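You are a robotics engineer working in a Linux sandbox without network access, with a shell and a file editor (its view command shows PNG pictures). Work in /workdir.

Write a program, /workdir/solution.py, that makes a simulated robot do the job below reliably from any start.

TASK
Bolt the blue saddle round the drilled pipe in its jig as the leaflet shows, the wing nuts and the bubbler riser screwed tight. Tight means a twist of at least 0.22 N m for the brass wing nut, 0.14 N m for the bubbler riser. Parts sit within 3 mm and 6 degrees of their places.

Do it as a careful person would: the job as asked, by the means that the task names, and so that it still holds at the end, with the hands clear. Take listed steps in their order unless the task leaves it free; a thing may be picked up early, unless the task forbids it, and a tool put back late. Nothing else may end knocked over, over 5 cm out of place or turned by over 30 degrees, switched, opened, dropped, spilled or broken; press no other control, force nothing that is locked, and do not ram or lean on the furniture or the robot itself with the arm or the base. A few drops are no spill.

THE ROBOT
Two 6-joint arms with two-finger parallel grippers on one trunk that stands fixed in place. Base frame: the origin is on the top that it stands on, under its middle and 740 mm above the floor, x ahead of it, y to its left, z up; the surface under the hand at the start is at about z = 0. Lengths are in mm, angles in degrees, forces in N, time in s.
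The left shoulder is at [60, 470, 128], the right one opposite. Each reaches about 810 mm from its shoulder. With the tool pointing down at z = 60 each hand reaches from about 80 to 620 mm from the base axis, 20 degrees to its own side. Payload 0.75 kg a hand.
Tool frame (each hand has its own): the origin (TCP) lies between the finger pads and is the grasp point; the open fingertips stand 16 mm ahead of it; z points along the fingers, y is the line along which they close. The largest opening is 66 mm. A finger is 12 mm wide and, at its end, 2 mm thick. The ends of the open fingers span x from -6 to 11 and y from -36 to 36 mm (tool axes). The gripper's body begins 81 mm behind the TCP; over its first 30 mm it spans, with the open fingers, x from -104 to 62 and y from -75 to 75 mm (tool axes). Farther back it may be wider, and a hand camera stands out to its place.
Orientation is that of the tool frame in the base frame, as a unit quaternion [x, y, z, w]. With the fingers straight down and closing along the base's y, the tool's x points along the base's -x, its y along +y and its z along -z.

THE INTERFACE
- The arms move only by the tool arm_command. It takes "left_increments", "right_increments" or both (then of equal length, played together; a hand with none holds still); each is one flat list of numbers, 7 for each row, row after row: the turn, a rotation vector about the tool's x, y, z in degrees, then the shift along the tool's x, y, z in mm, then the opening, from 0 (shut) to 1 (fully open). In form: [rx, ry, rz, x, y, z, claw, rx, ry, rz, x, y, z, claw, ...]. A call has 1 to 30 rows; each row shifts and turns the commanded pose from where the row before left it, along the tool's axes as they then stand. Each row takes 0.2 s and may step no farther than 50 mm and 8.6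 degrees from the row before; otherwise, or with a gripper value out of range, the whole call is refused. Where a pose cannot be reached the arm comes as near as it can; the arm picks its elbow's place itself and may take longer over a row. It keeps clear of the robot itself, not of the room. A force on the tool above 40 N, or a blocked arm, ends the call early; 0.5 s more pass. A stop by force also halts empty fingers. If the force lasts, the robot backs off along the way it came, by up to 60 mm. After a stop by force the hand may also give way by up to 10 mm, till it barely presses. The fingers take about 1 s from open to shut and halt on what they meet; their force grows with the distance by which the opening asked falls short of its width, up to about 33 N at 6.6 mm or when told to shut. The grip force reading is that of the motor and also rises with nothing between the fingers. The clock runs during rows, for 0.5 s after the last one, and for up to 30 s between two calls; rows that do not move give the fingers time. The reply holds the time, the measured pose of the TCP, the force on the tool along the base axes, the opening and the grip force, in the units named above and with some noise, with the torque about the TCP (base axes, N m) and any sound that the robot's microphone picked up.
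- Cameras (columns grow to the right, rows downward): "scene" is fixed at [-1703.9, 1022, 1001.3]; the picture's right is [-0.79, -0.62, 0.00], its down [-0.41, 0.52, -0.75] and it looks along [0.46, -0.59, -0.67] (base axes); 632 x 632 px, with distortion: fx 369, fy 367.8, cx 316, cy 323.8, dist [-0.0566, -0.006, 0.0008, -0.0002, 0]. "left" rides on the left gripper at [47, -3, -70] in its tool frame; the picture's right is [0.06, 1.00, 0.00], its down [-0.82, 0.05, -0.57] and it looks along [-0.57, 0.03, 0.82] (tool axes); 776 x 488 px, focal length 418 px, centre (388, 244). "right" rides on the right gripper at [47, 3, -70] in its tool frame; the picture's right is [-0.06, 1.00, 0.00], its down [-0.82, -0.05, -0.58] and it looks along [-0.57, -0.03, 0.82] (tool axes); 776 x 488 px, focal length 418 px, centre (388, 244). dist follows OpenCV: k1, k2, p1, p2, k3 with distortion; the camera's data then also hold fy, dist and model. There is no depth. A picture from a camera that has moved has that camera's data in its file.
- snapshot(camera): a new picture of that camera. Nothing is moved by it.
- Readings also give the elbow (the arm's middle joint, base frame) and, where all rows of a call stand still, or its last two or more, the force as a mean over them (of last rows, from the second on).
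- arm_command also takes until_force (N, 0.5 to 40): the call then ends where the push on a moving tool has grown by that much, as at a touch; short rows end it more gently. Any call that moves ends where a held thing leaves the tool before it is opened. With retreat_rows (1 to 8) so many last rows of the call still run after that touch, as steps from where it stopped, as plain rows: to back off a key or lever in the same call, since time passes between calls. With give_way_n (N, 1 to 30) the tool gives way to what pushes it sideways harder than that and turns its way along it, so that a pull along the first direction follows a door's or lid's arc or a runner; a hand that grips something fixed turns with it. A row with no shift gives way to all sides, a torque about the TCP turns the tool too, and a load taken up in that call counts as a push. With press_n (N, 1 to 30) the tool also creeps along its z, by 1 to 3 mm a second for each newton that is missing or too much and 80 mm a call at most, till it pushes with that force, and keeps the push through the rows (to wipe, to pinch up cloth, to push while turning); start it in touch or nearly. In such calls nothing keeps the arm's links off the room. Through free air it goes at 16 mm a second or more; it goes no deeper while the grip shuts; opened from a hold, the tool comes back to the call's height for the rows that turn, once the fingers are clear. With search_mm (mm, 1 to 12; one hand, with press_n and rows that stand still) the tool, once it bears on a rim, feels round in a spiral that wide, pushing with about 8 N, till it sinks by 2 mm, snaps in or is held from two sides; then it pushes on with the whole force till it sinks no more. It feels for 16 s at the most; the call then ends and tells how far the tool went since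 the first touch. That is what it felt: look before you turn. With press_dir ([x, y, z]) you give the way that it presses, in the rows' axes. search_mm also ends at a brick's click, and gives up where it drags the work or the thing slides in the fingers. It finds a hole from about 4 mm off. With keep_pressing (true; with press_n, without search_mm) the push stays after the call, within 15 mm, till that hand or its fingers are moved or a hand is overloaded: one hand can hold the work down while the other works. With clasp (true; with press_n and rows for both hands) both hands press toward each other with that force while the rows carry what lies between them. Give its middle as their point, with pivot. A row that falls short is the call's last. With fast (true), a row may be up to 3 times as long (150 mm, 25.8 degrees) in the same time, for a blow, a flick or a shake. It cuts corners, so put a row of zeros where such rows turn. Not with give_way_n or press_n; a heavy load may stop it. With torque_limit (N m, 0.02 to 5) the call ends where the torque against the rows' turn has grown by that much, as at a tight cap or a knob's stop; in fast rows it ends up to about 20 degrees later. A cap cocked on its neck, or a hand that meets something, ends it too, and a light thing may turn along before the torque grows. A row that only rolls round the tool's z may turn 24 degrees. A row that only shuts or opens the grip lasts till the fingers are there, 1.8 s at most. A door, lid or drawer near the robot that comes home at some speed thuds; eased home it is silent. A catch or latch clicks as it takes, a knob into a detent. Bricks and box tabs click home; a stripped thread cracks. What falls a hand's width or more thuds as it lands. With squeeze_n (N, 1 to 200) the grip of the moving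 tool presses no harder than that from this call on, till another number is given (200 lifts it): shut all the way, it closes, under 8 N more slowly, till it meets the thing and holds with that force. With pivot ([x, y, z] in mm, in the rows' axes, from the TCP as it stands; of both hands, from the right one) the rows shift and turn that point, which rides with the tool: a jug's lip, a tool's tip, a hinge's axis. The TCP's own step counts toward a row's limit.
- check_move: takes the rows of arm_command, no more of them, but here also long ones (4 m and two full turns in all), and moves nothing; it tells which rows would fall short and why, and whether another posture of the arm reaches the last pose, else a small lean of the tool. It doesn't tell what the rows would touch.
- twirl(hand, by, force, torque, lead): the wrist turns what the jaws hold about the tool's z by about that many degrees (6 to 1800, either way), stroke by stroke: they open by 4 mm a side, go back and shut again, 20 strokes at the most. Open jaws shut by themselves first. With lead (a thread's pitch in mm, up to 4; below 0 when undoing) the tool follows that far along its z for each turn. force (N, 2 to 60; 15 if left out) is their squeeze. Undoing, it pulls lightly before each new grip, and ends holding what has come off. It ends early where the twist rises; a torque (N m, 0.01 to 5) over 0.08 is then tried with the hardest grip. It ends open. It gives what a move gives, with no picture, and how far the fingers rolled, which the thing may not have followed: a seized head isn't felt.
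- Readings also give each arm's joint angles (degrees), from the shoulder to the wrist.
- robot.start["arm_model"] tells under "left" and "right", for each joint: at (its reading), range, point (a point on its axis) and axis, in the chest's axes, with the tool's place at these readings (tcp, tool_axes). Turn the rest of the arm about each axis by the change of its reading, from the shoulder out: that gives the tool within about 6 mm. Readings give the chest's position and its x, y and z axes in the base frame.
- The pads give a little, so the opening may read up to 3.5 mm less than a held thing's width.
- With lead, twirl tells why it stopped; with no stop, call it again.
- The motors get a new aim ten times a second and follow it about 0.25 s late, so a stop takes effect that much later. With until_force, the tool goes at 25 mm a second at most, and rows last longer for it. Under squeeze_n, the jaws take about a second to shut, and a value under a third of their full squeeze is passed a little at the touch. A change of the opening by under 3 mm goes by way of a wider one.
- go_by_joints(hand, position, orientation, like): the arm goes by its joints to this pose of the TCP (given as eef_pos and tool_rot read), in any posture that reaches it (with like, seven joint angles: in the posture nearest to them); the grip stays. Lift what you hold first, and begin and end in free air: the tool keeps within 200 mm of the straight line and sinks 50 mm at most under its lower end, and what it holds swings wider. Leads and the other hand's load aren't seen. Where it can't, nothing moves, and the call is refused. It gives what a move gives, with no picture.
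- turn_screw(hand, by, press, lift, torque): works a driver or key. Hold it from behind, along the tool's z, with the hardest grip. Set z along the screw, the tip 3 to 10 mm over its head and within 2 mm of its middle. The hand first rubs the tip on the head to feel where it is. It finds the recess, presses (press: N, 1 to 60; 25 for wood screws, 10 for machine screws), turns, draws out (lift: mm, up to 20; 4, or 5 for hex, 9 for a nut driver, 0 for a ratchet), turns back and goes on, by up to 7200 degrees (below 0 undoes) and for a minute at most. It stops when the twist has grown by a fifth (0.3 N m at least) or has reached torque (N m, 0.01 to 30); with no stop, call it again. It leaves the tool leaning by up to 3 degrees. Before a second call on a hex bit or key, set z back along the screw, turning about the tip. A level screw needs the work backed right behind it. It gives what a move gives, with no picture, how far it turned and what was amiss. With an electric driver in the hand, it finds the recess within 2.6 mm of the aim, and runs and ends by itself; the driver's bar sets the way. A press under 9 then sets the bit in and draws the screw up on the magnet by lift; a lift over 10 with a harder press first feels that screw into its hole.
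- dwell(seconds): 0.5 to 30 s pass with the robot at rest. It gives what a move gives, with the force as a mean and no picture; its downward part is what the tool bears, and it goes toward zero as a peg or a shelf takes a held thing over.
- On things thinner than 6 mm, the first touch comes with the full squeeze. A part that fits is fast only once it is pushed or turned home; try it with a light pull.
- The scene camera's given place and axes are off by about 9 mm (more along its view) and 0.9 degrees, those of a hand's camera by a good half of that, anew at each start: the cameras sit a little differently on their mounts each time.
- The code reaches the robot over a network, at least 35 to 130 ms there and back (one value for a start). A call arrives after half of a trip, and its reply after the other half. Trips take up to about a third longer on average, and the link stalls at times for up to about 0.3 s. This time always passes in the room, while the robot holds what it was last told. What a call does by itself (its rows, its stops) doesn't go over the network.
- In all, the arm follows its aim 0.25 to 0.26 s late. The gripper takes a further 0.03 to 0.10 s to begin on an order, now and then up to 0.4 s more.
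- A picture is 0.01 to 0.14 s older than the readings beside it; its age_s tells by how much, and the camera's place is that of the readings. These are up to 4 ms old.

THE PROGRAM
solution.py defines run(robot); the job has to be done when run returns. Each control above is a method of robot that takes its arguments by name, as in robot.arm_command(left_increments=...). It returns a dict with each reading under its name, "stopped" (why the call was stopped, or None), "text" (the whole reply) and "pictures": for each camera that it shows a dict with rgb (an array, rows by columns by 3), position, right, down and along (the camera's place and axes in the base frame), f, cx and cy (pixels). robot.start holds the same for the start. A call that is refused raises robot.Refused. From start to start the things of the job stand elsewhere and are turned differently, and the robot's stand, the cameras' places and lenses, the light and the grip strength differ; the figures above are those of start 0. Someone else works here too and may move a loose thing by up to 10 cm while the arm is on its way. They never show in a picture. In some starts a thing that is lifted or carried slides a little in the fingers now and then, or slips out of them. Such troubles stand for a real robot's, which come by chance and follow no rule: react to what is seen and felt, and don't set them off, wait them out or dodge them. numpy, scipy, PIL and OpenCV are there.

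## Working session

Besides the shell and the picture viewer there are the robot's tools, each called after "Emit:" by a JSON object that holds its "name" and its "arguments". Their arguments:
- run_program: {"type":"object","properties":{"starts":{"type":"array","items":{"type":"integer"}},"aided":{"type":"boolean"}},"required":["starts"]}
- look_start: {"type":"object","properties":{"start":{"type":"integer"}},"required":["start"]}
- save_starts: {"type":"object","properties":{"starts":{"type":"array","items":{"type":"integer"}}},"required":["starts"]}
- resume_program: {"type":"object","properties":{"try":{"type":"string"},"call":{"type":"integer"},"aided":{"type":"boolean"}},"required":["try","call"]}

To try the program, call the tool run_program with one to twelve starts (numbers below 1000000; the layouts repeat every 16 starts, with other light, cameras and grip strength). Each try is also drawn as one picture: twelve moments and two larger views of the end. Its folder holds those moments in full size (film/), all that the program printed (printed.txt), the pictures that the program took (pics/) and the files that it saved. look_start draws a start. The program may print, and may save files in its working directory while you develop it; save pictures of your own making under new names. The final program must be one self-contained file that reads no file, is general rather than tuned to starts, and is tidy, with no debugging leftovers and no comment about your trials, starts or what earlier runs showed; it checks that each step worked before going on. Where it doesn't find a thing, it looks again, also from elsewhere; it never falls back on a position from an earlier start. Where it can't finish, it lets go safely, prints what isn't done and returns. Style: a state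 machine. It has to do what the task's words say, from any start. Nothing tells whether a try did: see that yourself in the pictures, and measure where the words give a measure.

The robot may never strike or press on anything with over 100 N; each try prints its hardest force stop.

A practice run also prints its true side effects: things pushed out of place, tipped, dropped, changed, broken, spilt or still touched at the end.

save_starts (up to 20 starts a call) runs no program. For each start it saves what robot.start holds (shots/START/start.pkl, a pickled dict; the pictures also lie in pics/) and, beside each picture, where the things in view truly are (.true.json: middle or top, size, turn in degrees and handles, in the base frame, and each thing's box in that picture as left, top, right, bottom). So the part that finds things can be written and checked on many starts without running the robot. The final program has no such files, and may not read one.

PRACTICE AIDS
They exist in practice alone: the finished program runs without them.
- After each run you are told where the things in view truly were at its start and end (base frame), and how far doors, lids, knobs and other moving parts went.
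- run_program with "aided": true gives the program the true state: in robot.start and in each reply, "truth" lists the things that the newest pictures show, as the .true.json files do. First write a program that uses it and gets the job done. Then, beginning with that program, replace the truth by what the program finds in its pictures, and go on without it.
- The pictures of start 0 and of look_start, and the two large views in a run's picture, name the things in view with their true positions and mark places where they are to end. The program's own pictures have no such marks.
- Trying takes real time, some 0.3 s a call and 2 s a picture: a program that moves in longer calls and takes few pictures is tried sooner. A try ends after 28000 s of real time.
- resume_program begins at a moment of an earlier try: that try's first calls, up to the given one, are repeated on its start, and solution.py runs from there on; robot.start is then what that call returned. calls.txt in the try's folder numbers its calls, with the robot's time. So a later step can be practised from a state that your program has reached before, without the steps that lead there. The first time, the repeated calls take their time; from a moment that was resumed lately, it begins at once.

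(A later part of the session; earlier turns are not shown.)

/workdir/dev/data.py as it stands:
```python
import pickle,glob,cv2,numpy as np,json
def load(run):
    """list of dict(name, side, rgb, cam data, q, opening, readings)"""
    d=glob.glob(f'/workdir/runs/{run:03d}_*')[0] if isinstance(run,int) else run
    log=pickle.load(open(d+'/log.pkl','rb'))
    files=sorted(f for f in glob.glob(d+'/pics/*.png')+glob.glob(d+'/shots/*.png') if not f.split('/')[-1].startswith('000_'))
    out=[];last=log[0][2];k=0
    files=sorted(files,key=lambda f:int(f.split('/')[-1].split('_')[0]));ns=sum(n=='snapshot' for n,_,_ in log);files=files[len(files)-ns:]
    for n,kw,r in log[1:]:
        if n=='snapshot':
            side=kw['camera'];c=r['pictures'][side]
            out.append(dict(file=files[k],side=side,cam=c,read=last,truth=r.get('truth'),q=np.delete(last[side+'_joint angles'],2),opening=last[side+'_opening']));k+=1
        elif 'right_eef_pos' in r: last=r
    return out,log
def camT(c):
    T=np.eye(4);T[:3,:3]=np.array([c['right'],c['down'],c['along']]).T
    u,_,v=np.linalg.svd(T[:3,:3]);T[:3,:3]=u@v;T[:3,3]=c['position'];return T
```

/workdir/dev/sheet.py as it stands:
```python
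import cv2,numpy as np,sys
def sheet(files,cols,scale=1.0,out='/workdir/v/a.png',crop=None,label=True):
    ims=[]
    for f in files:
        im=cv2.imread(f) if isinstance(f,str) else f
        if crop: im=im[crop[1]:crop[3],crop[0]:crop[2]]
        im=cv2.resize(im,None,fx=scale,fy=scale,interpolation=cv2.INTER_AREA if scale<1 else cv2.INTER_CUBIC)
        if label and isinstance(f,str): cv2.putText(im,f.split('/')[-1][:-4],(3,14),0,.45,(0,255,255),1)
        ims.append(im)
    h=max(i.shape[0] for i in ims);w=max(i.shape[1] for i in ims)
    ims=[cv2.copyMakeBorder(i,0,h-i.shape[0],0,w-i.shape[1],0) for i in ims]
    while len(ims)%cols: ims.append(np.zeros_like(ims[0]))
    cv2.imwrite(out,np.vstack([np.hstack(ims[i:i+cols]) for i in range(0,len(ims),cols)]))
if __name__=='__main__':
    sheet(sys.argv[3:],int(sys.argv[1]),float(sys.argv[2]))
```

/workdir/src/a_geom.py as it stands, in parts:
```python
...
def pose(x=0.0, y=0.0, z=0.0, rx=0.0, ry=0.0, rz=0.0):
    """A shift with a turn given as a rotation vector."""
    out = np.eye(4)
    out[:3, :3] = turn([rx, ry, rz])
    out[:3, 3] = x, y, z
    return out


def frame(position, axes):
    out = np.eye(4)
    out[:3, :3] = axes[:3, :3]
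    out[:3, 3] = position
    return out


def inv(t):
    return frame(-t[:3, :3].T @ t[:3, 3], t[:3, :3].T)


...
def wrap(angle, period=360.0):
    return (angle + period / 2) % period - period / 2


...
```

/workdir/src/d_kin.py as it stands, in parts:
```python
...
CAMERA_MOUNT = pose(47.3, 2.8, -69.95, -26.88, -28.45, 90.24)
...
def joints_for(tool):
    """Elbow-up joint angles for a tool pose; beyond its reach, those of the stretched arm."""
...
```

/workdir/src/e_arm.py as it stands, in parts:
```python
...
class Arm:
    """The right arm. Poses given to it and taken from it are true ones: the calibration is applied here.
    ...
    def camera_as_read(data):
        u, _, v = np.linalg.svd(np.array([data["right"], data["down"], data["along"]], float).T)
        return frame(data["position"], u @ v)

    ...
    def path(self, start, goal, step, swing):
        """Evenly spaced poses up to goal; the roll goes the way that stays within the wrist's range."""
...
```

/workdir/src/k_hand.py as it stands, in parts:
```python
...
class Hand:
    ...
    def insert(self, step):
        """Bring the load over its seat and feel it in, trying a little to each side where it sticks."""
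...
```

```bash
cd /workdir; cat src/b_mesh.py src/c_view.py src/g_calib.py
```

```text
# ---------------------------------------------------------------- shapes

class Solid:
    """A skin over rings of points. The rings run anticlockwise about the way in which they advance."""

    def __init__(self, rings, trust=1.0, lines=None):
        rings = np.asarray(rings, float)
        self.rings = np.concatenate([0 * rings[:1] + rings[0].mean(0), rings, 0 * rings[:1] + rings[-1].mean(0)])
        self.trust = trust
        self.lines = lines or {}

    def moved(self, t):
        return Solid(apply(t, self.rings[1:-1]), self.trust, self.lines)

    @cached_property
    def planes(self):
        """Outward normals and offsets of its hull."""
        return np.unique(ConvexHull(self.rings.reshape(-1, 3)).equations.round(3), axis=0)


def circle(radius, z, n=36):
    a = np.arange(n) * 2 * np.pi / n
    return np.c_[radius * np.cos(a), radius * np.sin(a), np.full(n, float(z))]


def hexagon(flats, z, n=36):
    """Corners on the x axis."""
    a = np.arange(n) * 360 / n
    return circle(flats / 2 / np.cos(np.radians(wrap(a + 30, 60))), z, n)


def lathe(profile, n=36, **how):
    return Solid([circle(r, z, n) for r, z in profile], **how)


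def block(x0, x1, y0, y1, z0, z1, **how):
    (x0, x1), (y0, y1) = sorted((x0, x1)), sorted((y0, y1))
    return Solid([[(x0, y0, z), (x1, y0, z), (x1, y1, z), (x0, y1, z)] for z in (z0, z1)], **how)


class Mesh:
    """Triangles that hide things, and edges that may show in a picture."""

    def __init__(self, solids):
        points, quads, ends, sides, trust, drawn = [], [], [], [], [], []
        first_point = first_quad = 0
        for solid in solids:
            m, n = solid.rings.shape[:2]
            at = first_point + np.arange(m * n).reshape(m, n)
            on = np.roll(at, -1, 1)
            quad = first_quad + np.arange((m - 1) * n).reshape(m - 1, n)
            points.append(solid.rings.reshape(-1, 3))
            quads.append(np.stack([at[:-1], on[:-1], on[1:], at[1:]], -1).reshape(-1, 4))
            ends += [np.stack([at[1:-1], on[1:-1]], -1), np.stack([at[1:-2], at[2:-1]], -1)]
            sides += [np.stack([quad[:-1], quad[1:]], -1), np.stack([quad, np.roll(quad, 1, 1)], -1)[1:-1]]
            trust += [np.repeat([solid.lines.get(i, solid.trust) for i in range(m - 2)], n),
                      np.full((m - 3) * n, solid.trust)]
            drawn += [np.repeat([i in solid.lines for i in range(m - 2)], n), np.zeros((m - 3) * n, bool)]
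            first_point += m * n
            first_quad += (m - 1) * n
        self.points, self.quads = np.concatenate(points), np.concatenate(quads)
        corner = self.points[self.quads]
        self.normals = unit(np.cross(corner[:, 2] - corner[:, 0], corner[:, 3] - corner[:, 1]))
        self.middles = corner.mean(1)
        ends, sides = (np.concatenate([a.reshape(-1, 2) for a in group]) for group in (ends, sides))
        trust, drawn = np.concatenate(trust), np.concatenate(drawn)
        fold = (self.normals[sides[:, 0]] * self.normals[sides[:, 1]]).sum(1)
        keep = (trust > 0) & (drawn | (fold < 0.9999))
        self.ends, self.sides, self.trust = ends[keep], sides[keep], trust[keep]
        self.crease = (drawn | (fold < 0.87))[keep]

    def facing(self, eye):
        return ((eye - self.middles) * self.normals).sum(1) > 0

    @cached_property
    def cloud(self):
        """Points spread evenly over the surface."""
        spacing = np.clip(np.ptp(self.points, axis=0).max() / 50, 2, 12)
        points = []
        for a, b, c, d in self.points[self.quads]:
            u, v = grid(*(np.linspace(0, 1, 2 + int(max(norm(e), norm(f)) / spacing))
                          for e, f in ((b - a, c - d), (d - a, c - b)))).T[..., None]
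            points.append((a + (b - a) * u) * (1 - v) + (d + (c - d) * u) * v)
        points = np.concatenate(points)
        return points[np.unique(np.rint(points / spacing), axis=0, return_index=True)[1]]

    @cached_property
    def box(self):
        return block(*np.c_[self.points.min(0), self.points.max(0)].ravel())


def strap(half_width, sections, **how):
    """A band as wide as x runs; each section gives y and z of its upper face, then of its lower face."""
    return Solid([[(-half_width, y0, z0), (half_width, y0, z0), (half_width, y1, z1), (-half_width, y1, z1)]
                  for y0, z0, y1, z1 in sections], **how)


def spot(radius, n=24, trust=1.0):
    """A round mark on a face, such as the mouth of a hole."""
    return lathe([(radius, 0), (radius, 0.02)], n, trust=0, lines={1: trust})
# ---------------------------------------------------------------- pictures and edge fitting

OPPONENT = np.array([[0.35, 0.45, 0.20], [1.10, -1.10, 0.0], [-0.45, -0.45, 0.90]], np.float32)


class Picture:
    """One picture of a hand camera; 'blind' marks the pixels that the fingers cover."""

    def __init__(self, data):
        self.rgb = np.ascontiguousarray(data["rgb"][..., :3])
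        self.height, self.width = self.rgb.shape[:2]
        self.f = float(data["f"])
        self.centre = np.array([data["cx"], data["cy"]], float) - 0.5
        self.smooth = cv2.GaussianBlur(self.rgb.astype(np.float32), (0, 0), 0.7)
        self.colour = self.smooth @ OPPONENT.T
        self.set_blind(np.zeros((self.height, self.width), bool))

    def set_blind(self, mask):
        self.blind, self._bins = mask, {}

    def project(self, points):
        return points[..., :2] / np.maximum(points[..., 2:], 1.0) * self.f + self.centre

    def ray(self, pixel):
        pixel = np.asarray(pixel, float)
        return np.concatenate([(pixel - self.centre) / self.f, np.ones(pixel.shape[:-1] + (1,))], -1)

    def look_up(self, image, pixels):
        u = np.clip(np.rint(pixels[..., 0]), 0, self.width - 1).astype(int)
        v = np.clip(np.rint(pixels[..., 1]), 0, self.height - 1).astype(int)
        return image[v, u]

    def shows(self, pixels, margin=3):
        inside = ((pixels >= margin) & (pixels < [self.width - margin, self.height - margin])).all(-1)
        return inside & ~self.look_up(self.blind, pixels)

    def silhouette(self, bodies, margin=0):
        """The pixels that bodies cover, given as (mesh, pose in the camera frame)."""
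        mask = np.zeros((self.height, self.width), np.uint8)
        for mesh, t in bodies:
            quads = apply(t, mesh.points)[mesh.quads[mesh.facing(inv(t)[:3, 3])]]
            for quad in self.project(quads[(quads[..., 2] > 5).all(1)]):
                cv2.fillConvexPoly(mask, np.rint(quad).astype(np.int32), 1)
        return cv2.dilate(mask, cv2.getStructuringElement(cv2.MORPH_ELLIPSE, (2 * margin + 1,) * 2)) > 0

    @cached_property
    def chroma(self):
        """Red and blue against green, on a log scale."""
        tone = np.log(self.smooth + 20)
        return tone[..., ::2] - tone[..., 1:2]

    def likeness(self, hues, pixels):
        """How much the pixels look like one of the hues, from 0 to 1."""
        chroma = self.look_up(self.chroma, pixels)
        return np.max([np.exp(-0.5 * (norm(chroma - hue[:2]) / hue[2]) ** 2) for hue in hues], 0)

    def edge_bins(self, spread):
        """For eight directions, how clearly an edge runs across that direction, from 0 to 1."""
        if spread not in self._bins:
            tone = np.log(self.smooth + 30) @ (OPPONENT * np.float32([[0.6], [1.0], [1.0]])).T
            tone = cv2.GaussianBlur(tone, (0, 0), 0.45 * spread)
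            dx, dy = cv2.Sobel(tone, -1, 1, 0) / 8, cv2.Sobel(tone, -1, 0, 1) / 8
            xx, xy, yy = (dx * dx).sum(2), (dx * dy).sum(2), (dy * dy).sum(2)
            power = xx + yy + (0.05 / (0.8 + 0.45 * spread)) ** 2
            bins = [((xx - yy) * np.cos(a) + 2 * xy * np.sin(a)) / power for a in np.arange(8) * np.pi / 4]
            bins = np.maximum(np.stack(bins, -1), -0.3).astype(np.float32)
            bins[self.blind] = 0
            bins[[0, -1]] = bins[:, [0, -1]] = 0
            self._bins[spread] = bins
        return self._bins[spread]

    def edges_near(self, pixels, normals, reach):
        """For each point, the offset along its normal of the likeliest edge, and that edge's clarity."""
        steps = np.arange(-2 * reach - 1.5, 2 * reach + 1.6, 0.5)
        line = pixels[:, None] + steps[None, :, None] * normals[:, None]
        along = normals[:, None, ::-1] * [1, -1]
        profile = sum(cv2.remap(self.colour, (line + k * along).astype(np.float32), None, cv2.INTER_LINEAR,
                                borderMode=cv2.BORDER_REPLICATE) for k in (-1, 0, 1)) / 3
        slope = norm(profile[:, 2:] - profile[:, :-2])
        before, here, after = slope[:, :-2], slope[:, 1:-1], slope[:, 2:]
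        peak = (here >= before) & (here > after) & self.shows(line[:, 2:-2], 2)
        offset = steps[2:-2] + 0.25 * np.clip((before - after) / np.minimum(before - 2 * here + after, -1e-6), -1, 1)
        merit = peak * here / (here + 15) * np.exp(-0.5 * (offset / reach) ** 2)
        best = np.arange(len(pixels)), merit.argmax(1)
        return offset[best], (merit[best] > 0) * here[best] ** 2 / (here[best] ** 2 + 36)


def hidden(points, bodies):
    """Which points (camera frame) lie behind the bodies, given as (mesh, pose in the camera frame)."""
    covered = np.zeros(len(points), bool)
    if not len(points):
        return covered
    rays = np.c_[points[:, :2] / points[:, 2:], np.ones(len(points))].astype(np.float32)
    for mesh, t in bodies:
        quads = apply(t, mesh.points)[mesh.quads[mesh.facing(inv(t)[:3, 3])]]
        quads = quads[(quads[..., 2] > 5).all(1)]
        flat = quads[..., :2] / quads[..., 2:]
        quads = quads[((flat.max(1) > rays[:, :2].min(0)) & (flat.min(1) < rays[:, :2].max(0))).all(1)]
        faces = np.concatenate([quads[:, [0, 1, 2]], quads[:, [0, 2, 3]]])
        faces = faces[np.abs(np.linalg.det(faces)) > 1e-3]
        if len(faces):
            shares = (rays @ np.linalg.inv(faces).astype(np.float32).transpose(1, 2, 0).reshape(3, -1))
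            a, b, c = np.split(shares, 3, axis=1)
            nearer = (a + b + c) * (points[:, 2:] - 0.7).astype(np.float32) > 1
            covered |= ((np.minimum(np.minimum(a, b), c) >= 0) & nearer).any(1)
    return covered


class Outline:
    """Points on those edges of a mesh that a picture should show."""

    def __init__(self, picture, mesh, t, others=(), spacing=4.0, whole=False):
        front = mesh.facing(inv(t)[:3, 3])[mesh.sides]
        rim = front[:, 0] != front[:, 1]
        edges = np.flatnonzero(rim | (mesh.crease & front[:, 0]))
        ends = apply(t, mesh.points[mesh.ends[edges]])
        length = norm(picture.project(ends[:, 1]) - picture.project(ends[:, 0])) * (ends[..., 2] > 15).all(1)
        run = np.r_[0, np.cumsum(np.minimum(length, 1500))]
        marks = np.arange(spacing / 2, run[-1], spacing)
        at = np.searchsorted(run, marks) - 1
        share = ((marks - run[at]) / np.diff(run)[at])[:, None]
        seen = ends[at, 0] * (1 - share) + ends[at, 1] * share
        keep = picture.shows(picture.project(seen)) | whole
        keep[keep] = ~hidden(seen[keep], [(mesh, t), *others])
        self.edges, self.share = edges[at[keep]], share[keep]
        a, b = mesh.points[mesh.ends[self.edges]].transpose(1, 0, 2)
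        self.points, self.ways = a + (b - a) * self.share, unit(b - a)
        self.weights = mesh.trust[self.edges] * np.where(rim[self.edges], 1.0, 0.7)
        self.picture = picture

    def place(self, t):
        """Pixels and normals with the mesh at pose t."""
        points = apply(t, self.points)
        pixels = self.picture.project(points)
        way = unit(self.picture.project(points + 0.1 * self.ways @ t[:3, :3].T) - pixels)
        return pixels, way[:, ::-1] * [1, -1]

    def sweep(self, t, shifts, spread):
        """Mean edge clarity under the outline at pose t, for each of many shifts along the camera's axes."""
        picture, normals = self.picture, self.place(t)[1]
        which = np.rint(np.arctan2(normals[:, 1], normals[:, 0]) * 8 / np.pi).astype(np.int32) % 8
        points, shifts = apply(t, self.points).astype(np.float32), np.asarray(shifts, np.float32)
        bins, weights = picture.edge_bins(spread).ravel(), np.float32(self.weights / max(self.weights.sum(), 1e-9))
        out = []
        for first in range(0, len(shifts), 400):
            x, y, z = (shifts[first:first + 400, k, None] + points[:, k] for k in range(3))
            scale = picture.f / np.maximum(z, 1)
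            u = np.clip(x * scale + float(picture.centre[0] + 0.5), 0, picture.width - 1).astype(np.int32)
            v = np.clip(y * scale + float(picture.centre[1] + 0.5), 0, picture.height - 1).astype(np.int32)
            out.append(bins.take((v * picture.width + u) * 8 + which) @ weights)
        return np.concatenate(out)

    def search(self, poses, shifts, spread):
        """The best of some poses under many shifts, and its score."""
        merit = np.array([self.sweep(t, shifts, spread) for t in poses])
        i, k = np.unravel_index(merit.argmax(), merit.shape)
        return pose(*shifts[k]) @ poses[i], merit[i, k]


class Fit:
    """Gauss-Newton fit of parameters x to the edges in pictures.

    layout(x) lists (picture, mesh, pose in the camera frame, fitted); a mesh that is not fitted only hides.
    """

    def __init__(self, layout, x, mean, information, reaches=(4, 2.5, 1.5, 1.0, 1.0), spacing=4.0):
        x = np.array(x, float)
        for reach in reaches:
            items = layout(x)
            found = []
            for i, (picture, mesh, t, fitted) in enumerate(items):
                if fitted:
                    others = [(m, u) for k, (p, m, u, _) in enumerate(items) if p is picture and k != i]
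                    outline = Outline(picture, mesh, t, others, spacing)
                    if len(outline.points):
                        pixels, normals = outline.place(t)
                        offset, clarity = picture.edges_near(pixels, normals, reach)
                        found.append((i, outline, normals, (pixels * normals).sum(1) + offset, clarity))
            self.x, self.information, self.support, self.seen = x, 0 * information, {}, {}
            if not found:
                return

            def misses(y):
                at = layout(y)
                return np.concatenate([(o.picture.project(apply(at[i][2], o.points)) * n).sum(1) - aim
                                       for i, o, n, aim, _ in found])

            miss, jacobian = slopes(misses, x)
            weight = np.concatenate([o.weights * clarity for _, o, _, _, clarity in found]) * spacing / 4
            step = np.zeros(len(x))
            for _ in range(4):
                robust = weight / (1 + ((miss + jacobian @ step) / (0.55 * reach)) ** 2)
                own = jacobian.T @ (jacobian * robust[:, None])
                step = np.linalg.solve(own + information, information @ (mean - x) - jacobian.T @ (robust * miss))
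            x = x + step
            close = np.abs(miss + jacobian @ step) < 1.0
            for i, outline, _, _, clarity in found:
                hit, close = close[:len(clarity)], close[len(clarity):]
                self.seen[i] = outline.weights.sum() * spacing
                self.support[i] = (outline.weights * clarity * hit).sum() / outline.weights.sum()
            self.x, self.information = x, own
# ---------------------------------------------------------------- calibration at the jig

def viewpoint(target, distance, yaw, pitch=0.0, roll=0.0, off_axis=18.0):
    """The tool pose that shows the target in the free part of the picture, ahead of the fingers."""
    axes = pose(rz=yaw) @ pose(ry=-pitch) @ pose(rx=roll) @ DOWN
    sight = np.array([-np.sin(np.radians(off_axis)), 0, np.cos(np.radians(off_axis))])
    return frame(np.asarray(target) - axes[:3, :3] @ (distance * sight + CAMERA_MOUNT[:3, 3]), axes)


def radial(azimuth, radius, height, pitch=0.0, spin=0.0):
    """A tool pose in polar terms about the shoulder; the fingers point outward by pitch."""
    return pose(*SHOULDER[:2], rz=azimuth) @ pose(radius, 0, height, ry=-pitch) @ pose(rz=spin) @ DOWN


class Calibration:
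    """What the readings miss, from pictures of the jig and of the fingers.

    x holds five joint offsets, the camera's seat (6), the height and lean of the arm's base (3) and the jig's place (3).
    """

    SIGMAS = np.r_[1.5, 1.5, [3] * 3, [6] * 3, [0.35] * 3, 1.5, 0.4, 0.4, 15, 15, 5]
    READING_NOISE = np.diag(np.r_[[0.15] * 3, [0.06] * 3] ** 2)

    def __init__(self, arm):
        self.arm = arm
        self.x, self.mean, self.information = np.zeros(17), np.zeros(17), precision(self.SIGMAS)
        self.covariance = np.linalg.inv(self.information)
        self.sightings = []

    @property
    def jig(self):
        return pose(*self.x[14:16], rz=self.x[16])

    @staticmethod
    def chain(x):
        """Joint offsets, camera seat and base."""
        base = pose(*SHOULDER + [0, 0, x[11]], *x[12:14]) @ pose(*-SHOULDER)
        return np.r_[0, x[:5]], CAMERA_MOUNT @ pose(*x[5:11]), base

    def jig_in_camera(self, x, q_read):
        offsets, mount, base = self.chain(x)
        return inv(base @ forward(q_read + offsets) @ mount) @ pose(*x[14:16], rz=x[16])

    def see_fingers(self, pictures):
        """The fingertips show where the camera sits on the hand."""
        meshes = [Mesh(finger_solids(p.opening)[:2]) for p in pictures]
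        for picture in pictures:
            picture.set_blind(np.broadcast_to(np.arange(picture.height)[:, None] > 330, picture.blind.shape))
        shifts, nominal = grid(*[np.arange(-18, 18.1, 1)] * 3), inv(CAMERA_MOUNT)
        merit = sum(Outline(p, m, nominal, spacing=8).sweep(nominal, -shifts, 4) for p, m in zip(pictures, meshes))
        fit = Fit(lambda x: [(p, m, inv(CAMERA_MOUNT @ pose(*x)), True) for p, m in zip(pictures, meshes)],
                  np.r_[shifts[merit.argmax()], 0, 0, 0], np.zeros(6), 10 * self.information[5:11, 5:11])
        if max(fit.support.values(), default=0) > 0.45:
            jacobian = slopes(lambda x: apply(inv(CAMERA_MOUNT @ pose(*x)), [4, 0, 10]), fit.x)[1]
            known = jacobian.T @ precision(0.2, 0.2, 0.35) @ jacobian
            self.information[5:11, 5:11] += known
            self.mean[5:11] = np.linalg.solve(self.information[5:11, 5:11], known @ fit.x)
            self.solve()
        for picture in pictures:
            self.arm.register(picture)
        return fit

    def spot_jig(self, picture, near):
        """Look for the jig round a point of the table. Tells whether it was found."""
        outline = Outline(picture, JIG, picture.view @ pose(*near), spacing=10, whole=True)
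        shifts = grid(np.arange(-140, 141, 5), np.arange(-200, 201, 5), [0]) @ picture.camera[:3, :3]
        poses = [picture.view @ pose(*near, rz=yaw) for yaw in range(-44, 45, 4)]
        found = picture.camera @ outline.search(poses, shifts, 4)[0]
        self.x[14:] = self.mean[14:] = *found[:2, 3], yaw_of(found)
        self.information[14:, 14:] = precision(60, 60, 15)
        return self.see_jig(picture, spotted=True)

    def see_jig(self, picture, hiders=(), spotted=False):
        """Take in a picture of the jig; hiders are (mesh, pose in the camera frame). Tells whether it was of use."""
        expected = self.jig_in_camera(self.x, picture.q_read)
        jacobian = slopes(lambda x: gap(self.jig_in_camera(x, picture.q_read), expected), self.x)[1]
        doubt = jacobian @ self.covariance @ jacobian.T + self.READING_NOISE
        outline = Outline(picture, JIG, expected, hiders, spacing=8)
        self.support = 0
        if len(outline.points) < 40:
            return False
        start, blur = np.zeros(6), np.sqrt(doubt[0, 0] + doubt[1, 1]) * picture.f / abs(expected[2, 3])
        if blur > 2.5 and not spotted:
            span, twist = min(3 * blur, 60) * expected[2, 3] / picture.f, min(3 * np.sqrt(doubt[5, 5]), 9)
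            poses = [nudged(expected, [0, 0, 0, 0, 0, a]) for a in np.linspace(-twist, twist, 9)]
            start = gap(outline.search(poses, grid(*[np.linspace(-span, span, 31)] * 2, [0]), 4)[0], expected)
        fit = Fit(lambda x: [(picture, JIG, nudged(expected, x), True)] + [(picture, *h, False) for h in hiders],
                  start, np.zeros(6), np.linalg.inv(doubt), (5, 4, 3, 2, 1.5, 1, 1) if blur > 2.5 else (2.5, 1.5, 1, 1))
        self.support = fit.support.get(0, 0)
        if self.support < 0.5 or fit.x @ np.linalg.solve(doubt, fit.x) > 100:
            return False
        unpulled = fit.x + np.linalg.solve(fit.information + 1e-6 * np.eye(6), np.linalg.solve(doubt, fit.x))
        known = np.linalg.inv(np.linalg.inv(0.15 * fit.information + 1e-6 * np.eye(6)) + self.READING_NOISE)
        self.sightings.append((picture.q_read, nudged(expected, unpulled), known))
        self.solve()
        self.arm.register(picture)
        return True

    def solve(self):
        for _ in range(2):
            information, pull = self.information.copy(), self.information @ (self.mean - self.x)
            for q_read, seen, known in self.sightings:
                miss, jacobian = slopes(lambda x: gap(self.jig_in_camera(x, q_read), seen), self.x)
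                known = known / max(1.0, miss @ known @ miss / 20) if len(self.sightings) > 8 else known
                information += jacobian.T @ known @ jacobian
                pull -= jacobian.T @ known @ miss
            self.covariance = np.linalg.inv(information)
            self.x = self.x + self.covariance @ pull
        self.arm.offsets, self.arm.mount, self.arm.base = self.chain(self.x)
```

```bash
cd /workdir; cat > dev/t50.py <<'E'
import sys;sys.path.insert(0,'dev')
from lib import *
run=sys.argv[1];a,b=int(sys.argv[2]),int(sys.argv[3])
L=pickle.load(open(f'runs/{run}/log.pkl','rb'))
for i,(n,k,r) in enumerate(L):
    if a<=i<=b and n!='snapshot':
        extra=[l for l in r['text'].split('\n') if not l.startswith(('left_','right_','chest','time'))]
        print(i,n,len(k.get('right_increments',[]))//7,round(r['time_s'],1),np.array(r['right_joint angles']),np.array(r['right_eef_pos']),extra)
E
python3 dev/t50.py 022_start8 315 350 | cut -c1-330
```

```text
315 go_by_joints 0 441.2 [  5.1 -28.4   0.  139.3   3.4  82.   12.9] [ 203.8 -445.3  119. ] []
316 arm_command 8 443.4 [  8.6 -52.2   0.  132.9   0.6 101.2  -0.1] [ 147.4 -454.7  207.7] ["right joints allow a turn about the tool's z of: [170.0, -170.0]"]
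318 arm_command 9 446.0 [ -6.4 -44.1   0.  129.9   0.7  96.6 -85.6] [ 184.7 -481.4  207.7] ["right joints allow a turn about the tool's z of: [260.0, -90.0]"]
320 arm_command 14 449.6 [ 26.8 -46.2   0.  130.7   0.9  97.   88.3] [ 164.1 -414.1  207.5] ["right joints allow a turn about the tool's z of: [80.0, -260.0]"]
322 arm_command 10 453.6 [ 38.6 -27.7   0.  147.8   1.4  61.6  35.6] [ 187.9 -362.6   71.7] ["right joints allow a turn about the tool's z of: [140.0, -210.0]"]
324 arm_command 3 454.9 [ 39.2 -22.7   0.  151.7   0.8  52.9  36.5] [ 187.3 -363.6   39.5] ["right joints allow a turn about the tool's z of: [0.0, -80.0]"]
326 arm_command 2 456.2 [ 38.9 -18.9   0.  152.8   1.5  48.5  35.1] [ 187.6 -362.    23.7] ["right joints allow a turn about the tool's z of: [140.0, -210.0]"]
327 arm_command 2 457.2 [ 39.  -18.2   0.  152.6   1.8  49.4  35.1] [ 184.9 -362.8   22.6] ["right joints allow a turn about the tool's z of: [140.0, -210.0]"]
328 arm_command 2 458.2 [ 38.9 -17.    0.  151.7   1.7  50.1  35.3] [ 186.4 -362.7   22.4] ["right joints allow a turn about the tool's z of: [140.0, -210.0]"]
329 arm_command 2 459.2 [ 38.6 -16.1   0.  151.2   1.8  51.1  34.8] [ 185.7 -363.5   21.7] ["right joints allow a turn about the tool's z of: [140.0, -210.0]"]
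330 arm_command 2 460.2 [ 38.7 -15.    0.  150.5   1.8  51.9  34.7] [ 185.4 -363.5   21.2] ["right joints allow a turn about the tool's z of: [140.0, -210.0]"]
331 arm_command 2 461.2 [ 38.7 -14.3   0.  149.9   1.8  52.5  34.8] [ 186.2 -362.7   21.5] ["right joints allow a turn about the tool's z of: [140.0, -210.0]"]
332 arm_command 2 462.2 [ 38.7 -13.7   0.  149.6   1.7  52.9  34.8] [ 185.6 -362.9   20.5] ["right joints allow a turn about the tool's z of: [140.0, -210.0]"]
333 arm_command 2 463.2 [ 38.8 -13.    0.  148.8   1.7  53.8  34.8] [ 187.1 -361.7   22.1] ["right joints allow a turn about the tool's z of: [140.0, -210.0]"]
334 arm_command 2 464.2 [ 38.8 -12.6   0.  148.4   1.7  54.4  34.9] [ 187.  -361.7   22.4] ["right joints allow a turn about the tool's z of: [140.0, -210.0]"]
335 arm_command 2 465.4 [ 38.8 -12.6   0.  148.3   1.7  54.4  34.9] [ 187.2 -361.5   22.5] ["right joints allow a turn about the tool's z of: [140.0, -210.0]"]
336 arm_command 3 466.6 [ 38.7 -18.1   0.  145.5   1.7  63.   35.1] [ 186.1 -362.2   53. ] ["right joints allow a turn about the tool's z of: [140.0, -210.0]"]
338 arm_command 17 470.9 [  54.1   -1.7    0.   114.2   -1.8   64.5 -150.7] [ 262.9 -199.3  115.4] ["right joints allow a turn about the tool's z of: [320.0, -20.0]"]
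340 arm_command 3 474.0 [  54.3    0.     0.   117.2   -1.9   59.7 -150.3] [ 261.2 -199.8   91.1] ["right joints allow a turn about the tool's z of: [320.0, -20.0]"]
342 arm_command 1 476.5 [  54.5    0.6    0.   117.2   -1.9   59.9 -150.1] [ 260.  -199.4   88.3] ["right joints allow a turn about the tool's z of: [320.0, -20.0]"]
343 arm_command 2 477.5 [  54.5    0.6    0.   117.    -1.9   60.  -150.1] [ 260.2 -199.2   88.7] ["right joints allow a turn about the tool's z of: [320.0, -20.0]"]
344 arm_command 2 478.5 [  54.6    0.6    0.   116.7   -1.8   60.3 -150.1] [ 260.3 -198.4   89.8] ["right joints allow a turn about the tool's z of: [320.0, -20.0]"]
345 arm_command 2 479.5 [  54.6    1.1    0.   116.1   -1.8   60.9 -150.1] [ 260.9 -197.4   90.1] ["right joints allow a turn about the tool's z of: [320.0, -20.0]"]
346 arm_command 2 480.5 [  54.6    1.4    0.   116.1   -1.9   61.2 -150.1] [ 260.1 -198.4   88.5] ["right joints allow a turn about the tool's z of: [320.0, -20.0]"]
347 arm_command 2 481.5 [  54.6    1.4    0.   115.6   -1.9   61.8 -150.1] [ 260.8 -197.7   90.7] ["right joints allow a turn about the tool's z of: [320.0, -20.0]"]
348 arm_command 2 482.5 [  54.6    1.9    0.   115.4   -1.9   62.3 -150.1] [ 260.4 -198.3   88.8] ["right joints allow a turn about the tool's z of: [320.0, -20.0]"]
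349 arm_command 2 483.5 [  54.6    1.9    0.   115.2   -1.9   62.7 -150.1] [ 260.6 -198.3   89.7] ["right joints allow a turn about the tool's z of: [320.0, -20.0]"]
350 arm_command 2 484.5 [  54.6    2.3    0.   114.9   -1.9   63.  -150.1] [ 260.6 -198.1   88.8] ["right joints allow a turn about the tool's z of: [320.0, -20.0]"]
```

```bash
cd /workdir; cat > dev/t51.py <<'E'
import sys;sys.path.insert(0,'dev')
from lib import *
run=sys.argv[1];a,b=int(sys.argv[2]),int(sys.argv[3])
L=pickle.load(open(f'runs/{run}/log.pkl','rb'))
s=L[0][2];cam=Arm.camera_as_read(s['pictures']['right']);bias=(cam@inv(CAMERA_MOUNT))[:3,3]-s['right_eef_pos']
rd=lambda r:frame(bias+r['right_eef_pos'],Rotation.from_quat(r['right_tool_rot']).as_matrix())
cmd=rd(s);print('bias',bias)
for i,(n,k,r) in enumerate(L):
    if n=='arm_command' and 'right_increments' in k:
        for row in np.reshape(k['right_increments'],(-1,7)): cmd=cmd@pose(*row[3:6],*row[:3])
        if r['stopped'] or 'out of reach' in r['text']: cmd=rd(r)
    elif n=='go_by_joints': cmd=frame(bias+k['position'],Rotation.from_quat(k['orientation']).as_matrix())
    else: continue
    if a<=i<=b: print(i,n[:3],len(k.get('right_increments',[]))//7,'F' if k.get('fast') else ' ',joints_for(rd(r)),joints_for(cmd)-joints_for(rd(r)),'STOP' if r['stopped'] else '')
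E
python3 dev/t51.py 022_start8 300 390 | cut -c1-330
```

```text
bias [-0.5  -0.55 -0.62]
300 arm 2   [  49.93   14.62   98.13  -11.16   73.37 -154.45] [ 0.16 -1.7  -0.15 -0.11  0.06 -0.07] 
301 arm 2   [  49.98   14.6    98.13  -11.09   73.49 -154.57] [ 0.21 -1.76 -0.07 -0.07 -0.12  0.13] 
302 arm 4   [  50.01   15.21   98.04  -11.01   73.64 -154.43] [-0.05 -0.14 -0.46 -0.08 -0.15 -0.14] 
303 arm 1   [  50.     15.41   98.1   -11.04   73.55 -154.39] [-0.05 -0.33 -0.52 -0.05 -0.07 -0.17] 
304 arm 4   [  43.97   12.02  101.34    0.81   68.2  -165.19] [-0.26 -1.44 -0.04  0.39 -0.1  -0.45] 
305 arm 1   [  43.94   11.95  101.42    1.08   68.18 -165.32] [-0.23 -1.37 -0.11  0.12 -0.08 -0.31] 
306 arm 30   [ 43.23  12.72 100.63   1.22  68.21  63.27] [ 0.05 -1.02  0.23 -0.02 -0.18  0.63] 
307 arm 12   [ 43.51  12.01 101.81   1.14  67.71 161.73] [ 0.21 -0.93 -0.12  0.06 -0.37  0.46] 
308 arm 2   [ 43.54  11.98 101.82   1.06  67.38 161.94] [ 0.18 -0.9  -0.14  0.14 -0.05  0.25] 
309 arm 4   [ 43.47  10.06  99.39   1.05  71.85 161.95] [ 0.26 -1.45 -1.07  0.14  0.05  0.25] 
310 arm 4   [ 43.47   8.62  96.22   1.05  76.57 161.87] [ 0.26 -1.48 -0.89  0.14 -0.16  0.32] 
312 arm 17 F [  5.36 -22.5  146.1    3.5   69.98  12.09] [-0.38  0.08 -0.21  0.2   0.01 -0.65] 
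314 arm 5   [  4.97 -28.6  139.71   3.42  81.98  12.77] [ 0.   -0.39 -1.04 -0.27  0.18  0.2 ] 
315 go_ 0   [  4.95 -28.61 139.52   3.38  81.96  12.76] [-0.09 -0.26 -0.38  0.04  0.02  0.01] 
316 arm 8 F [  8.3  -52.45 133.13   0.6  101.22  -0.43] [-0.22 -0.22 -0.86  0.05 -0.14 -0.84] 
318 arm 9 F [ -6.71 -44.27 130.03   0.76  96.53 -85.84] [-0.29 -0.43 -0.5   0.15 -0.16 -0.32] 
320 arm 14 F [ 26.71 -46.44 130.97   0.83  96.95  88.3 ] [-0.58 -0.08 -0.15  0.08  0.06 -0.44] 
322 arm 10 F [ 38.48 -27.99 148.02   1.42  61.62  35.61] [-0.    0.19  0.   -0.07 -0.3  -0.5 ] 
324 arm 3   [ 39.14 -22.87 151.92   0.74  52.83  36.51] [ 0.36  0.93  0.05 -0.25 -1.09  0.57] 
326 arm 2   [ 38.83 -19.01 152.99   1.53  48.47  35.04] [-0.02  0.6   0.11 -0.06 -0.85  0.32] 
327 arm 2   [ 38.98 -18.41 152.86   1.76  49.17  35.15] [-0.23  1.01 -0.83 -0.22 -0.7  -0.11] 
328 arm 2   [ 38.79 -17.15 151.93   1.62  50.05  35.17] [-0.33  0.75 -0.59  0.14 -0.89 -0.01] 
329 arm 2   [ 38.65 -16.24 151.45   1.69  50.87  34.87] [ 0.07  0.84 -0.61 -0.05 -0.82  0.31] 
330 arm 2   [ 38.55 -15.13 150.75   1.83  51.79  34.68] [ 0.02  0.67 -0.52 -0.15 -0.92  0.21] 
331 arm 2   [ 38.69 -14.46 150.13   1.72  52.38  34.78] [-0.23  0.77 -0.62  0.11 -0.58 -0.1 ] 
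332 arm 2   [ 38.77 -13.8  149.9    1.71  52.68  34.87] [-0.16  0.79 -0.87  0.02 -0.31 -0.08] 
333 arm 2   [ 38.78 -13.16 148.97   1.67  53.72  34.92] [-0.11  0.54 -0.43  0.04 -1.03 -0.06] 
334 arm 2   [ 38.8  -12.79 148.63   1.66  54.26  34.95] [-0.1   0.84 -0.64  0.   -0.55 -0.02] 
335 arm 2   [ 38.73 -12.69 148.51   1.75  54.36  34.94] [-0.03  0.74 -0.52 -0.08 -0.65 -0.02] 
336 arm 3   [ 38.69 -18.33 145.8    1.68  62.8   35.26] [ 0.01  0.14 -0.78 -0.2  -0.42  0.26] 
338 arm 17 F [  54.1    -1.9   114.52   -1.77   64.36 -150.72] [ 0.48  0.17 -0.07 -0.12 -0.45  0.34] 
340 arm 3   [  54.29   -0.15  117.55   -1.86   59.6  -150.35] [ 0.67  0.42 -0.43 -0.45 -0.28  0.61] 
342 arm 1   [  54.53    0.42  117.43   -1.91   59.8  -150.09] [ 0.5   0.22 -0.93 -0.49 -0.49  0.49] 
343 arm 2   [  54.47    0.48  117.26   -1.82   59.99 -150.19] [ 0.09  0.32 -1.06 -0.09 -0.19  0.1 ] 
344 arm 2   [  54.54    0.5   117.     -1.81   60.23 -150.13] [-0.02  0.4  -1.06 -0.   -0.24 -0.05] 
345 arm 2   [  54.57    0.96  116.35   -1.84   60.91 -150.1 ] [ 0.    0.14 -0.61  0.03 -0.68 -0.04] 
346 arm 2   [  54.6     1.17  116.42   -1.86   61.11 -150.06] [-0.2   0.18 -0.84  0.03 -0.21 -0.05] 
347 arm 2   [  54.58    1.24  115.86   -1.86   61.76 -150.1 ] [-0.23 -0.13 -0.51 -0.   -0.65  0.04] 
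348 arm 2   [  54.65    1.72  115.67   -1.99   62.21 -149.97] [-0.03  0.06 -0.67  0.13 -0.45 -0.13] 
349 arm 2   [  54.58    1.8   115.36   -1.91   62.67 -150.09] [ 0.11 -0.15 -0.67 -0.09 -0.45  0.12] 
350 arm 2   [  54.61    2.11  115.17   -1.92   62.88 -150.05] [ 0.01  0.17 -0.78  0.01 -0.22 -0.03] 
351 arm 2   [  54.64    2.19  114.88   -1.93   63.26 -150.03] [ 0.01 -0.16 -0.7   0.   -0.38 -0.02] 
352 arm 2   [  54.62    2.39  114.75   -1.94   63.51 -150.04] [ 0.07  0.22 -0.79  0.01 -0.25  0.03] 
353 arm 2   [  54.62    2.44  114.44   -1.95   63.94 -150.06] [ 0.05 -0.12 -0.71 -0.   -0.43  0.02] 
354 arm 2   [  54.57    2.73  114.37   -1.88   64.12 -150.13] [ 0.09  0.22 -0.87 -0.07 -0.19  0.08] 
355 arm 2   [  54.7     2.61  113.99   -2.05   64.62 -149.83] [-0.08  0.02 -0.75  0.17 -0.5  -0.29] 
356 arm 2   [  54.67    3.16  113.71   -1.99   65.08 -149.89] [ 0.07  0.14 -0.73 -0.06 -0.46  0.05] 
357 arm 2   [  54.66    3.53  113.32   -2.01   65.42 -149.9 ] [ 0.05  0.05 -0.63  0.01 -0.33  0.01] 
358 arm 2   [  54.63    3.5   113.19   -1.93   65.82 -149.98] [ 0.08 -0.06 -0.79 -0.08 -0.39  0.09] 
359 arm 4   [  54.69    4.07  112.73   -1.86   66.29 -149.83] [-0.03  0.58 -0.05 -0.07 -0.46 -0.15] 
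360 arm 3   [  54.7     4.58  112.08   -1.88   66.91 -149.94] [ 0.05  0.71  0.13  0.02 -0.62  0.12] 
361 arm 1   [  54.73    5.31  112.29   -1.91   66.47 -149.77] [ 0.02 -0.02 -0.07  0.05 -0.18 -0.05] 
362 arm 3   [  53.26    3.61  113.76    1.18   64.74 -151.97] [-0.29 -1.09 -0.03  0.1  -0.38 -0.17] 
363 arm 1   [  53.18    3.36  114.09    1.21   64.33 -151.96] [-0.21 -0.84 -0.36  0.07  0.02 -0.19] 
364 arm 30   [ 52.65   4.09 113.33   1.01  64.59  73.29] [-0.21 -0.84  0.17 -0.12 -0.55  0.26] 
365 arm 11   [ 52.74   3.43 114.23   1.21  64.29 161.57] [ 0.39 -0.77  0.03 -0.32 -0.7   0.67] 
366 arm 2   [ 52.85   3.45 114.18   0.98  64.38 162.05] [ 0.28 -0.79  0.07 -0.09 -0.79  0.2 ] 
367 arm 4   [ 52.87   1.65 111.54   0.9   69.07 162.32] [ 0.25 -1.11 -0.79 -0.01 -0.17 -0.08] 
368 arm 4   [ 53.05  -0.16 108.6    0.76  73.86 162.2 ] [ 0.07 -0.88 -0.83  0.13 -0.27  0.03] 
370 arm 14 F [ 53.24  13.77  92.46   1.27  75.66 -35.47] [-0.13  0.12 -0.22 -0.21 -0.24  0.04] 
372 arm 5 F [ 43.92  11.01  96.79   0.79  74.28 -21.81] [-0.23  0.2  -0.32  0.02 -0.35  0.12] 
374 arm 2   [ 43.9   11.75  97.63   0.8   72.69 -21.6 ] [-0.22  0.06 -0.09  0.35 -0.52 -0.1 ] 
375 arm 2 F [ 43.96  12.82  99.17   0.98  70.29 -21.63] [-0.29  0.01  0.09  0.17 -0.86 -0.47] 
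376 arm 7 F [ 43.28  12.2  100.35   1.02  69.61 126.01] [-0.14 -1.48  0.08  0.13 -0.54  0.86] 
377 arm 15 F [ 44.18  12.48  99.86   1.17  69.6  -96.26] [ 0.22 -0.18  0.24 -0.03 -0.49 -0.12] 
378 arm 10 F [ 43.43  12.11 100.6    0.79  69.32 126.08] [-0.29 -1.35 -0.11  0.04 -0.34  0.78] 
379 arm 15 F [ 44.2   12.21 100.06   1.28  69.72 -96.39] [ 0.2   0.13  0.09 -0.13 -0.7   0.08] 
380 arm 10 F [ 43.29  12.3  100.56   0.87  69.52 125.91] [-0.15 -1.49 -0.01 -0.04 -0.65  0.96] 
381 arm 15 F [ 44.18  12.55  99.9    0.79  69.69 -96.12] [ 0.22 -0.15  0.3   0.04 -0.8  -0.35] 
382 arm 10 F [ 43.29  12.13 100.72   1.16  69.21 126.05] [-0.16 -1.29 -0.1   0.   -0.45  0.81] 
383 arm 15 F [ 44.25  12.42 100.07   0.85  69.55 -96.04] [ 0.15  0.02  0.21 -0.02 -0.76 -0.3 ] 
384 arm 10 F [ 43.27  12.32 100.63   1.13  69.33 126.04] [-0.13 -1.43  0.06  0.03 -0.69  0.83] 
385 arm 5 F [43.41 10.79 97.78  0.89 73.28 91.19] [ 0.26 -1.29 -0.92 -0.05  0.04 -0.41] 
386 arm 10 F [ 53.15   1.34 108.9    0.92  71.67 -23.26] [ 0.27  0.32  0.28 -0.09 -1.08  0.11] 
388 arm 2   [ 53.21   2.4  109.82   1.08  69.76 -23.13] [ 0.21 -0.03  0.69  0.1  -1.21 -0.01] 
389 arm 2 F [ 53.18   3.34 111.89   1.19  66.62 -23.25] [ 0.24  0.1   0.54 -0.01 -1.13  0.12] 
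390 arm 7 F [ 52.5    2.6  113.33   0.99  65.68 125.98] [-0.23 -0.98  0.16 -0.13 -0.46  0.98] 
```

```bash
cd /workdir; cat > dev/t52.py <<'E'
import sys;sys.path.insert(0,'dev')
from lib import *
import glob
for f in sorted(glob.glob('runs/0[12]*/log.pkl')):
    L=pickle.load(open(f,'rb'))
    s=L[0][2]
    if 'right' not in s.get('pictures',{}): continue
    cam=Arm.camera_as_read(s['pictures']['right']);bias=(cam@inv(CAMERA_MOUNT))[:3,3]-s['right_eef_pos']
    rd=lambda r:frame(bias+r['right_eef_pos'],Rotation.from_quat(r['right_tool_rot']).as_matrix())
    segs=[];cur=None
    for i,(n,k,r) in enumerate(L):
        if n=='arm_command' and 'right_increments' in k and cur:
            for row in np.reshape(k['right_increments'],(-1,7)): cur['rel']=cur['rel']@pose(*row[3:6],*row[:3])
            if r['stopped'] or 'out of reach' in r['text']: cur=dict(kind='stop',i=i,H=[rd(r),rd(r)],rel=np.eye(4),data=[]);segs.append(cur)
            elif not k.get('fast') and abs(r['right_wrist_force'][2])<4: cur['data'].append((cur['rel'],joints_for(rd(r))))
        elif n=='go_by_joints':
            a=frame(bias+k['position'],Rotation.from_quat(k['orientation']).as_matrix())
            cur=dict(kind='go',i=i,H=[a,rd(r)],rel=np.eye(4),data=[],text=r['text']);segs.append(cur)
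    for g in segs:
        if len(g['data'])>=8:
            out=[]
            for H in g['H']:
                e=np.array([joints_for(H@rel)-q for rel,q in g['data']]);e=wrap(e)
                out.append(e.mean(0))
            print(f[5:16],g['kind'],g['i'],len(g['data']),*out,joints_for(g['H'][0])-joints_for(g['H'][1]))
E
python3 dev/t52.py; python3 - <<'E'
import pickle
L=pickle.load(open('/workdir/runs/022_start8/log.pkl','rb'))
print(L[315][1]);print(L[315][2]['text'])
E
```

```text
010_start13 go 1 19 [ 0.06 -0.45 -0.56 -0.   -0.02 -0.06] [ 0.1  -0.2  -0.31 -0.02 -0.04 -0.03] [-0.01 -0.3  -0.24 -0.   -0.   -0.01]
010_start2/ go 2 19 [ 0.08 -0.36 -0.85 -0.02  0.14 -0.01] [-0.05 -0.13 -0.66  0.23  0.1  -0.02] [-0.01 -0.25 -0.28 -0.   -0.   -0.12]
010_start5/ go 1 20 [ 0.02 -0.54 -0.5   0.02 -0.1  -0.06] [ 0.04 -0.23 -0.22  0.06 -0.28 -0.06] [-0.   -0.33 -0.33 -0.02  0.19 -0.01]
010_start9/ go 1 20 [ 0.04 -0.47 -0.72 -0.01  0.09 -0.05] [-0.13 -0.24 -0.46  0.35 -0.07 -0.32] [ 0.02 -0.4  -0.29 -0.11  0.14  0.11]
011_start13 go 1 69 [ 0.06 -0.69 -0.41  0.01 -0.07 -0.  ] [ 0.08 -0.4  -0.12  0.07 -0.14 -0.01] [-0.01 -0.3  -0.24 -0.   -0.   -0.01]
011_start9/ go 1 56 [ 0.04 -0.88 -0.49  0.02 -0.08  0.02] [-0.01 -0.64 -0.24  0.51 -0.25 -0.26] [ 0.02 -0.4  -0.29 -0.11  0.14  0.11]
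016_start3/ go 1 151 [ 0.01 -0.74 -0.44  0.04 -0.08 -0.01] [-0.01 -0.54 -0.14  0.37 -0.21 -0.14] [ 0.02 -0.26 -0.27  0.    0.02  0.02]
016_start4/ go 1 84 [-0.04 -0.6  -0.57 -0.02 -0.06 -0.05] [-0.12 -0.41 -0.4   0.49 -0.13 -0.33] [ 0.02 -0.33 -0.23  0.    0.02  0.02]
016_start6/ go 1 86 [-0.   -0.68 -0.52  0.02 -0.05 -0.04] [ 0.05 -0.39 -0.21  0.12 -0.17 -0.04] [-0.08 -0.28 -0.25 -0.    0.02 -0.08]
016_start7/ go 1 83 [ 0.02 -0.45 -0.49  0.02 -0.05 -0.01] [ 0.02 -0.36 -0.14  0.36 -0.09 -0.18] [ 0.13 -0.18 -0.24 -0.04 -0.11  0.12]
020_start1/ go 2 227 [ 0.02 -0.75 -0.62  0.05 -0.05 -0.01] [ 0.02 -0.4  -0.34  0.2  -0.1  -0.07] [-0.01 -0.37 -0.22 -0.   -0.02 -0.01]
020_start1/ go 338 114 [ 0.03 -0.73 -0.58  0.14 -0.04 -0.02] [-0.15  0.15 -0.11 -0.26  0.14  0.08] [ 0.16 -0.93 -0.4   0.27 -0.29  0.  ]
020_start1/ go 493 122 [ 0.01 -0.79 -0.58  0.09 -0.05  0.01] [ 0.01  0.08 -0.04  0.32  0.04 -0.12] [-0.06 -0.86 -0.46  0.27 -0.11 -0.23]
020_start1/ go 655 144 [ 0.06 -0.78 -0.58  0.11 -0.03  0.02] [ 0.02 -0.13 -0.    0.12 -0.01  0.1 ] [ 0.02 -0.65 -0.52  0.07 -0.11 -0.15]
020_start1/ go 841 133 [ 0.05 -0.7  -0.55  0.11 -0.05 -0.  ] [ 0.18 -0.18  0.12  0.35  0.03 -0.29] [-0.09 -0.54 -0.52  0.25 -0.26 -0.05]
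020_start1/ go 1010 80 [ 0.02 -0.91 -0.47  0.02 -0.05  0.03] [-0.01 -0.28  0.41  0.53 -0.29 -0.17] [ 0.05 -0.77 -0.6   0.   -0.04  0.01]
020_start3/ go 1 192 [-0.03 -0.84 -0.54  0.04 -0.02  0.01] [-0.04 -0.64 -0.23  0.36 -0.16 -0.12] [ 0.02 -0.26 -0.27  0.    0.02  0.02]
021_start3/ go 1 29 [-0.04 -0.75 -0.47  0.03 -0.07 -0.03] [-0.19 -0.1   0.01 -0.75 -0.04  0.4 ] [ 0.15 -0.8  -0.52  0.   -0.04  0.01]
021_start3/ go 50 20 [-0.01 -0.66 -0.46  0.06  0.01  0.03] [-0.13 -0.31  0.09  0.4  -0.14 -0.15] [ 0.14 -0.37 -0.53 -0.01  0.02  0.08]
021_start3/ go 89 13 [-0.06 -0.36 -0.71  0.03 -0.01  0.11] [ 0.24  0.21 -0.45 -0.44  0.11  0.33] [ 0.09 -0.71 -0.47  0.01 -0.06  0.03]
021_start3/ go 123 12 [-0.06 -0.41 -0.61  0.05 -0.12  0.01] [ 0.27  0.04 -0.16 -0.25 -0.13  0.23] [-0.08 -0.53 -0.73  0.01  0.16 -0.06]
021_start3/ go 151 11 [-0.06 -0.36 -0.85  0.08 -0.02 -0.02] [ 0.25  0.18 -0.5  -0.25 -0.01  0.27] [-0.05 -0.68 -0.57  0.07  0.11 -0.11]
021_start3/ go 179 12 [-0.16 -0.32 -0.74  0.03  0.02 -0.03] [ 0.49  0.21 -0.36 -0.41  0.14  0.15] [-0.3  -0.62 -0.8  -0.02  0.08  0.02]
021_start3/ go 207 15 [-0.04 -0.4  -0.76  0.07  0.01 -0.05] [ 0.43  0.05 -0.21 -0.14 -0.04  0.17] [-0.23 -0.54 -0.77 -0.11  0.18 -0.08]
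022_start8/ go 2 195 [-0.01 -0.78 -0.54  0.01 -0.02 -0.02] [-0.02 -0.43 -0.26  0.12 -0.1  -0.06] [-0.   -0.41 -0.17 -0.   -0.02 -0.  ]
022_start8/ go 315 46 [ 0.01  0.01 -0.46 -0.02 -0.5   0.08] [ 0.15  0.29 -0.08  0.44 -0.69 -0.12] [-0.09 -0.26 -0.38  0.04  0.02  0.01]
022_start8/ stop 434 12 [-0.17 -0.85 -0.11  0.25 -0.29  0.96] [-0.17 -0.85 -0.11  0.25 -0.29  0.96] [0. 0. 0. 0. 0. 0.]
022_start8/ go 458 31 [ 0.05 -0.91 -0.45  0.03 -0.04  0.11] [ 0.09 -0.48  0.1  -0.16 -0.1   0.19] [-0.03 -0.46 -0.56 -0.03  0.04  0.01]
022_start8/ stop 515 71 [-0.18 -0.13  0.09  0.14 -0.03  1.87] [-0.18 -0.13  0.09  0.14 -0.03  1.87] [0. 0. 0. 0. 0. 0.]
{'hand': 'right', 'position': [205.81181439949643, -445.2174023394487, 121.27611781955918], 'orientation': [0.07582786913215592, 0.9909857277318932, 0.012298670122000161, -0.10975501996627182], 'like': [5.2, -28.4, 0.0, 139.5, 3.5, 82.1, 12.9]}
time_s: 441.2
left_eef_pos: [397.3, 474.8, 281.9]
left_tool_rot: [0.004, 1.0, -0.003, -0.01]
left_wrist_force: [0.4, -0.5, 0.1]
left_wrist_torque: [0.01, 0.01, -0.01]
left_opening: 65.9
left_finger_force: 0.1
left_joint angles: [-1.0, -2.5, 0.0, 82.7, 0.3, 101.1, -1.4]
left_elbow: [107.4, 471.8, 430.4]
right_eef_pos: [203.8, -445.3, 119.0]
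right_tool_rot: [0.075, 0.99, 0.011, -0.115]
right_wrist_force: [1.5, -0.4, 0.7]
right_wrist_torque: [0.0, 0.05, 0.06]
right_opening: 65.9
right_finger_force: 0.0
right_joint angles: [5.1, -28.4, 0.0, 139.3, 3.4, 82.0, 12.9]
right_elbow: [-28.7, -476.9, 418.8]
chest position: [-0.2, 0.1, 128.1]
chest axes: [[1.0, 0.0, 0.0], [0.0, 1.0, 0.0], [0.0, 0.0, 1.0]]
```

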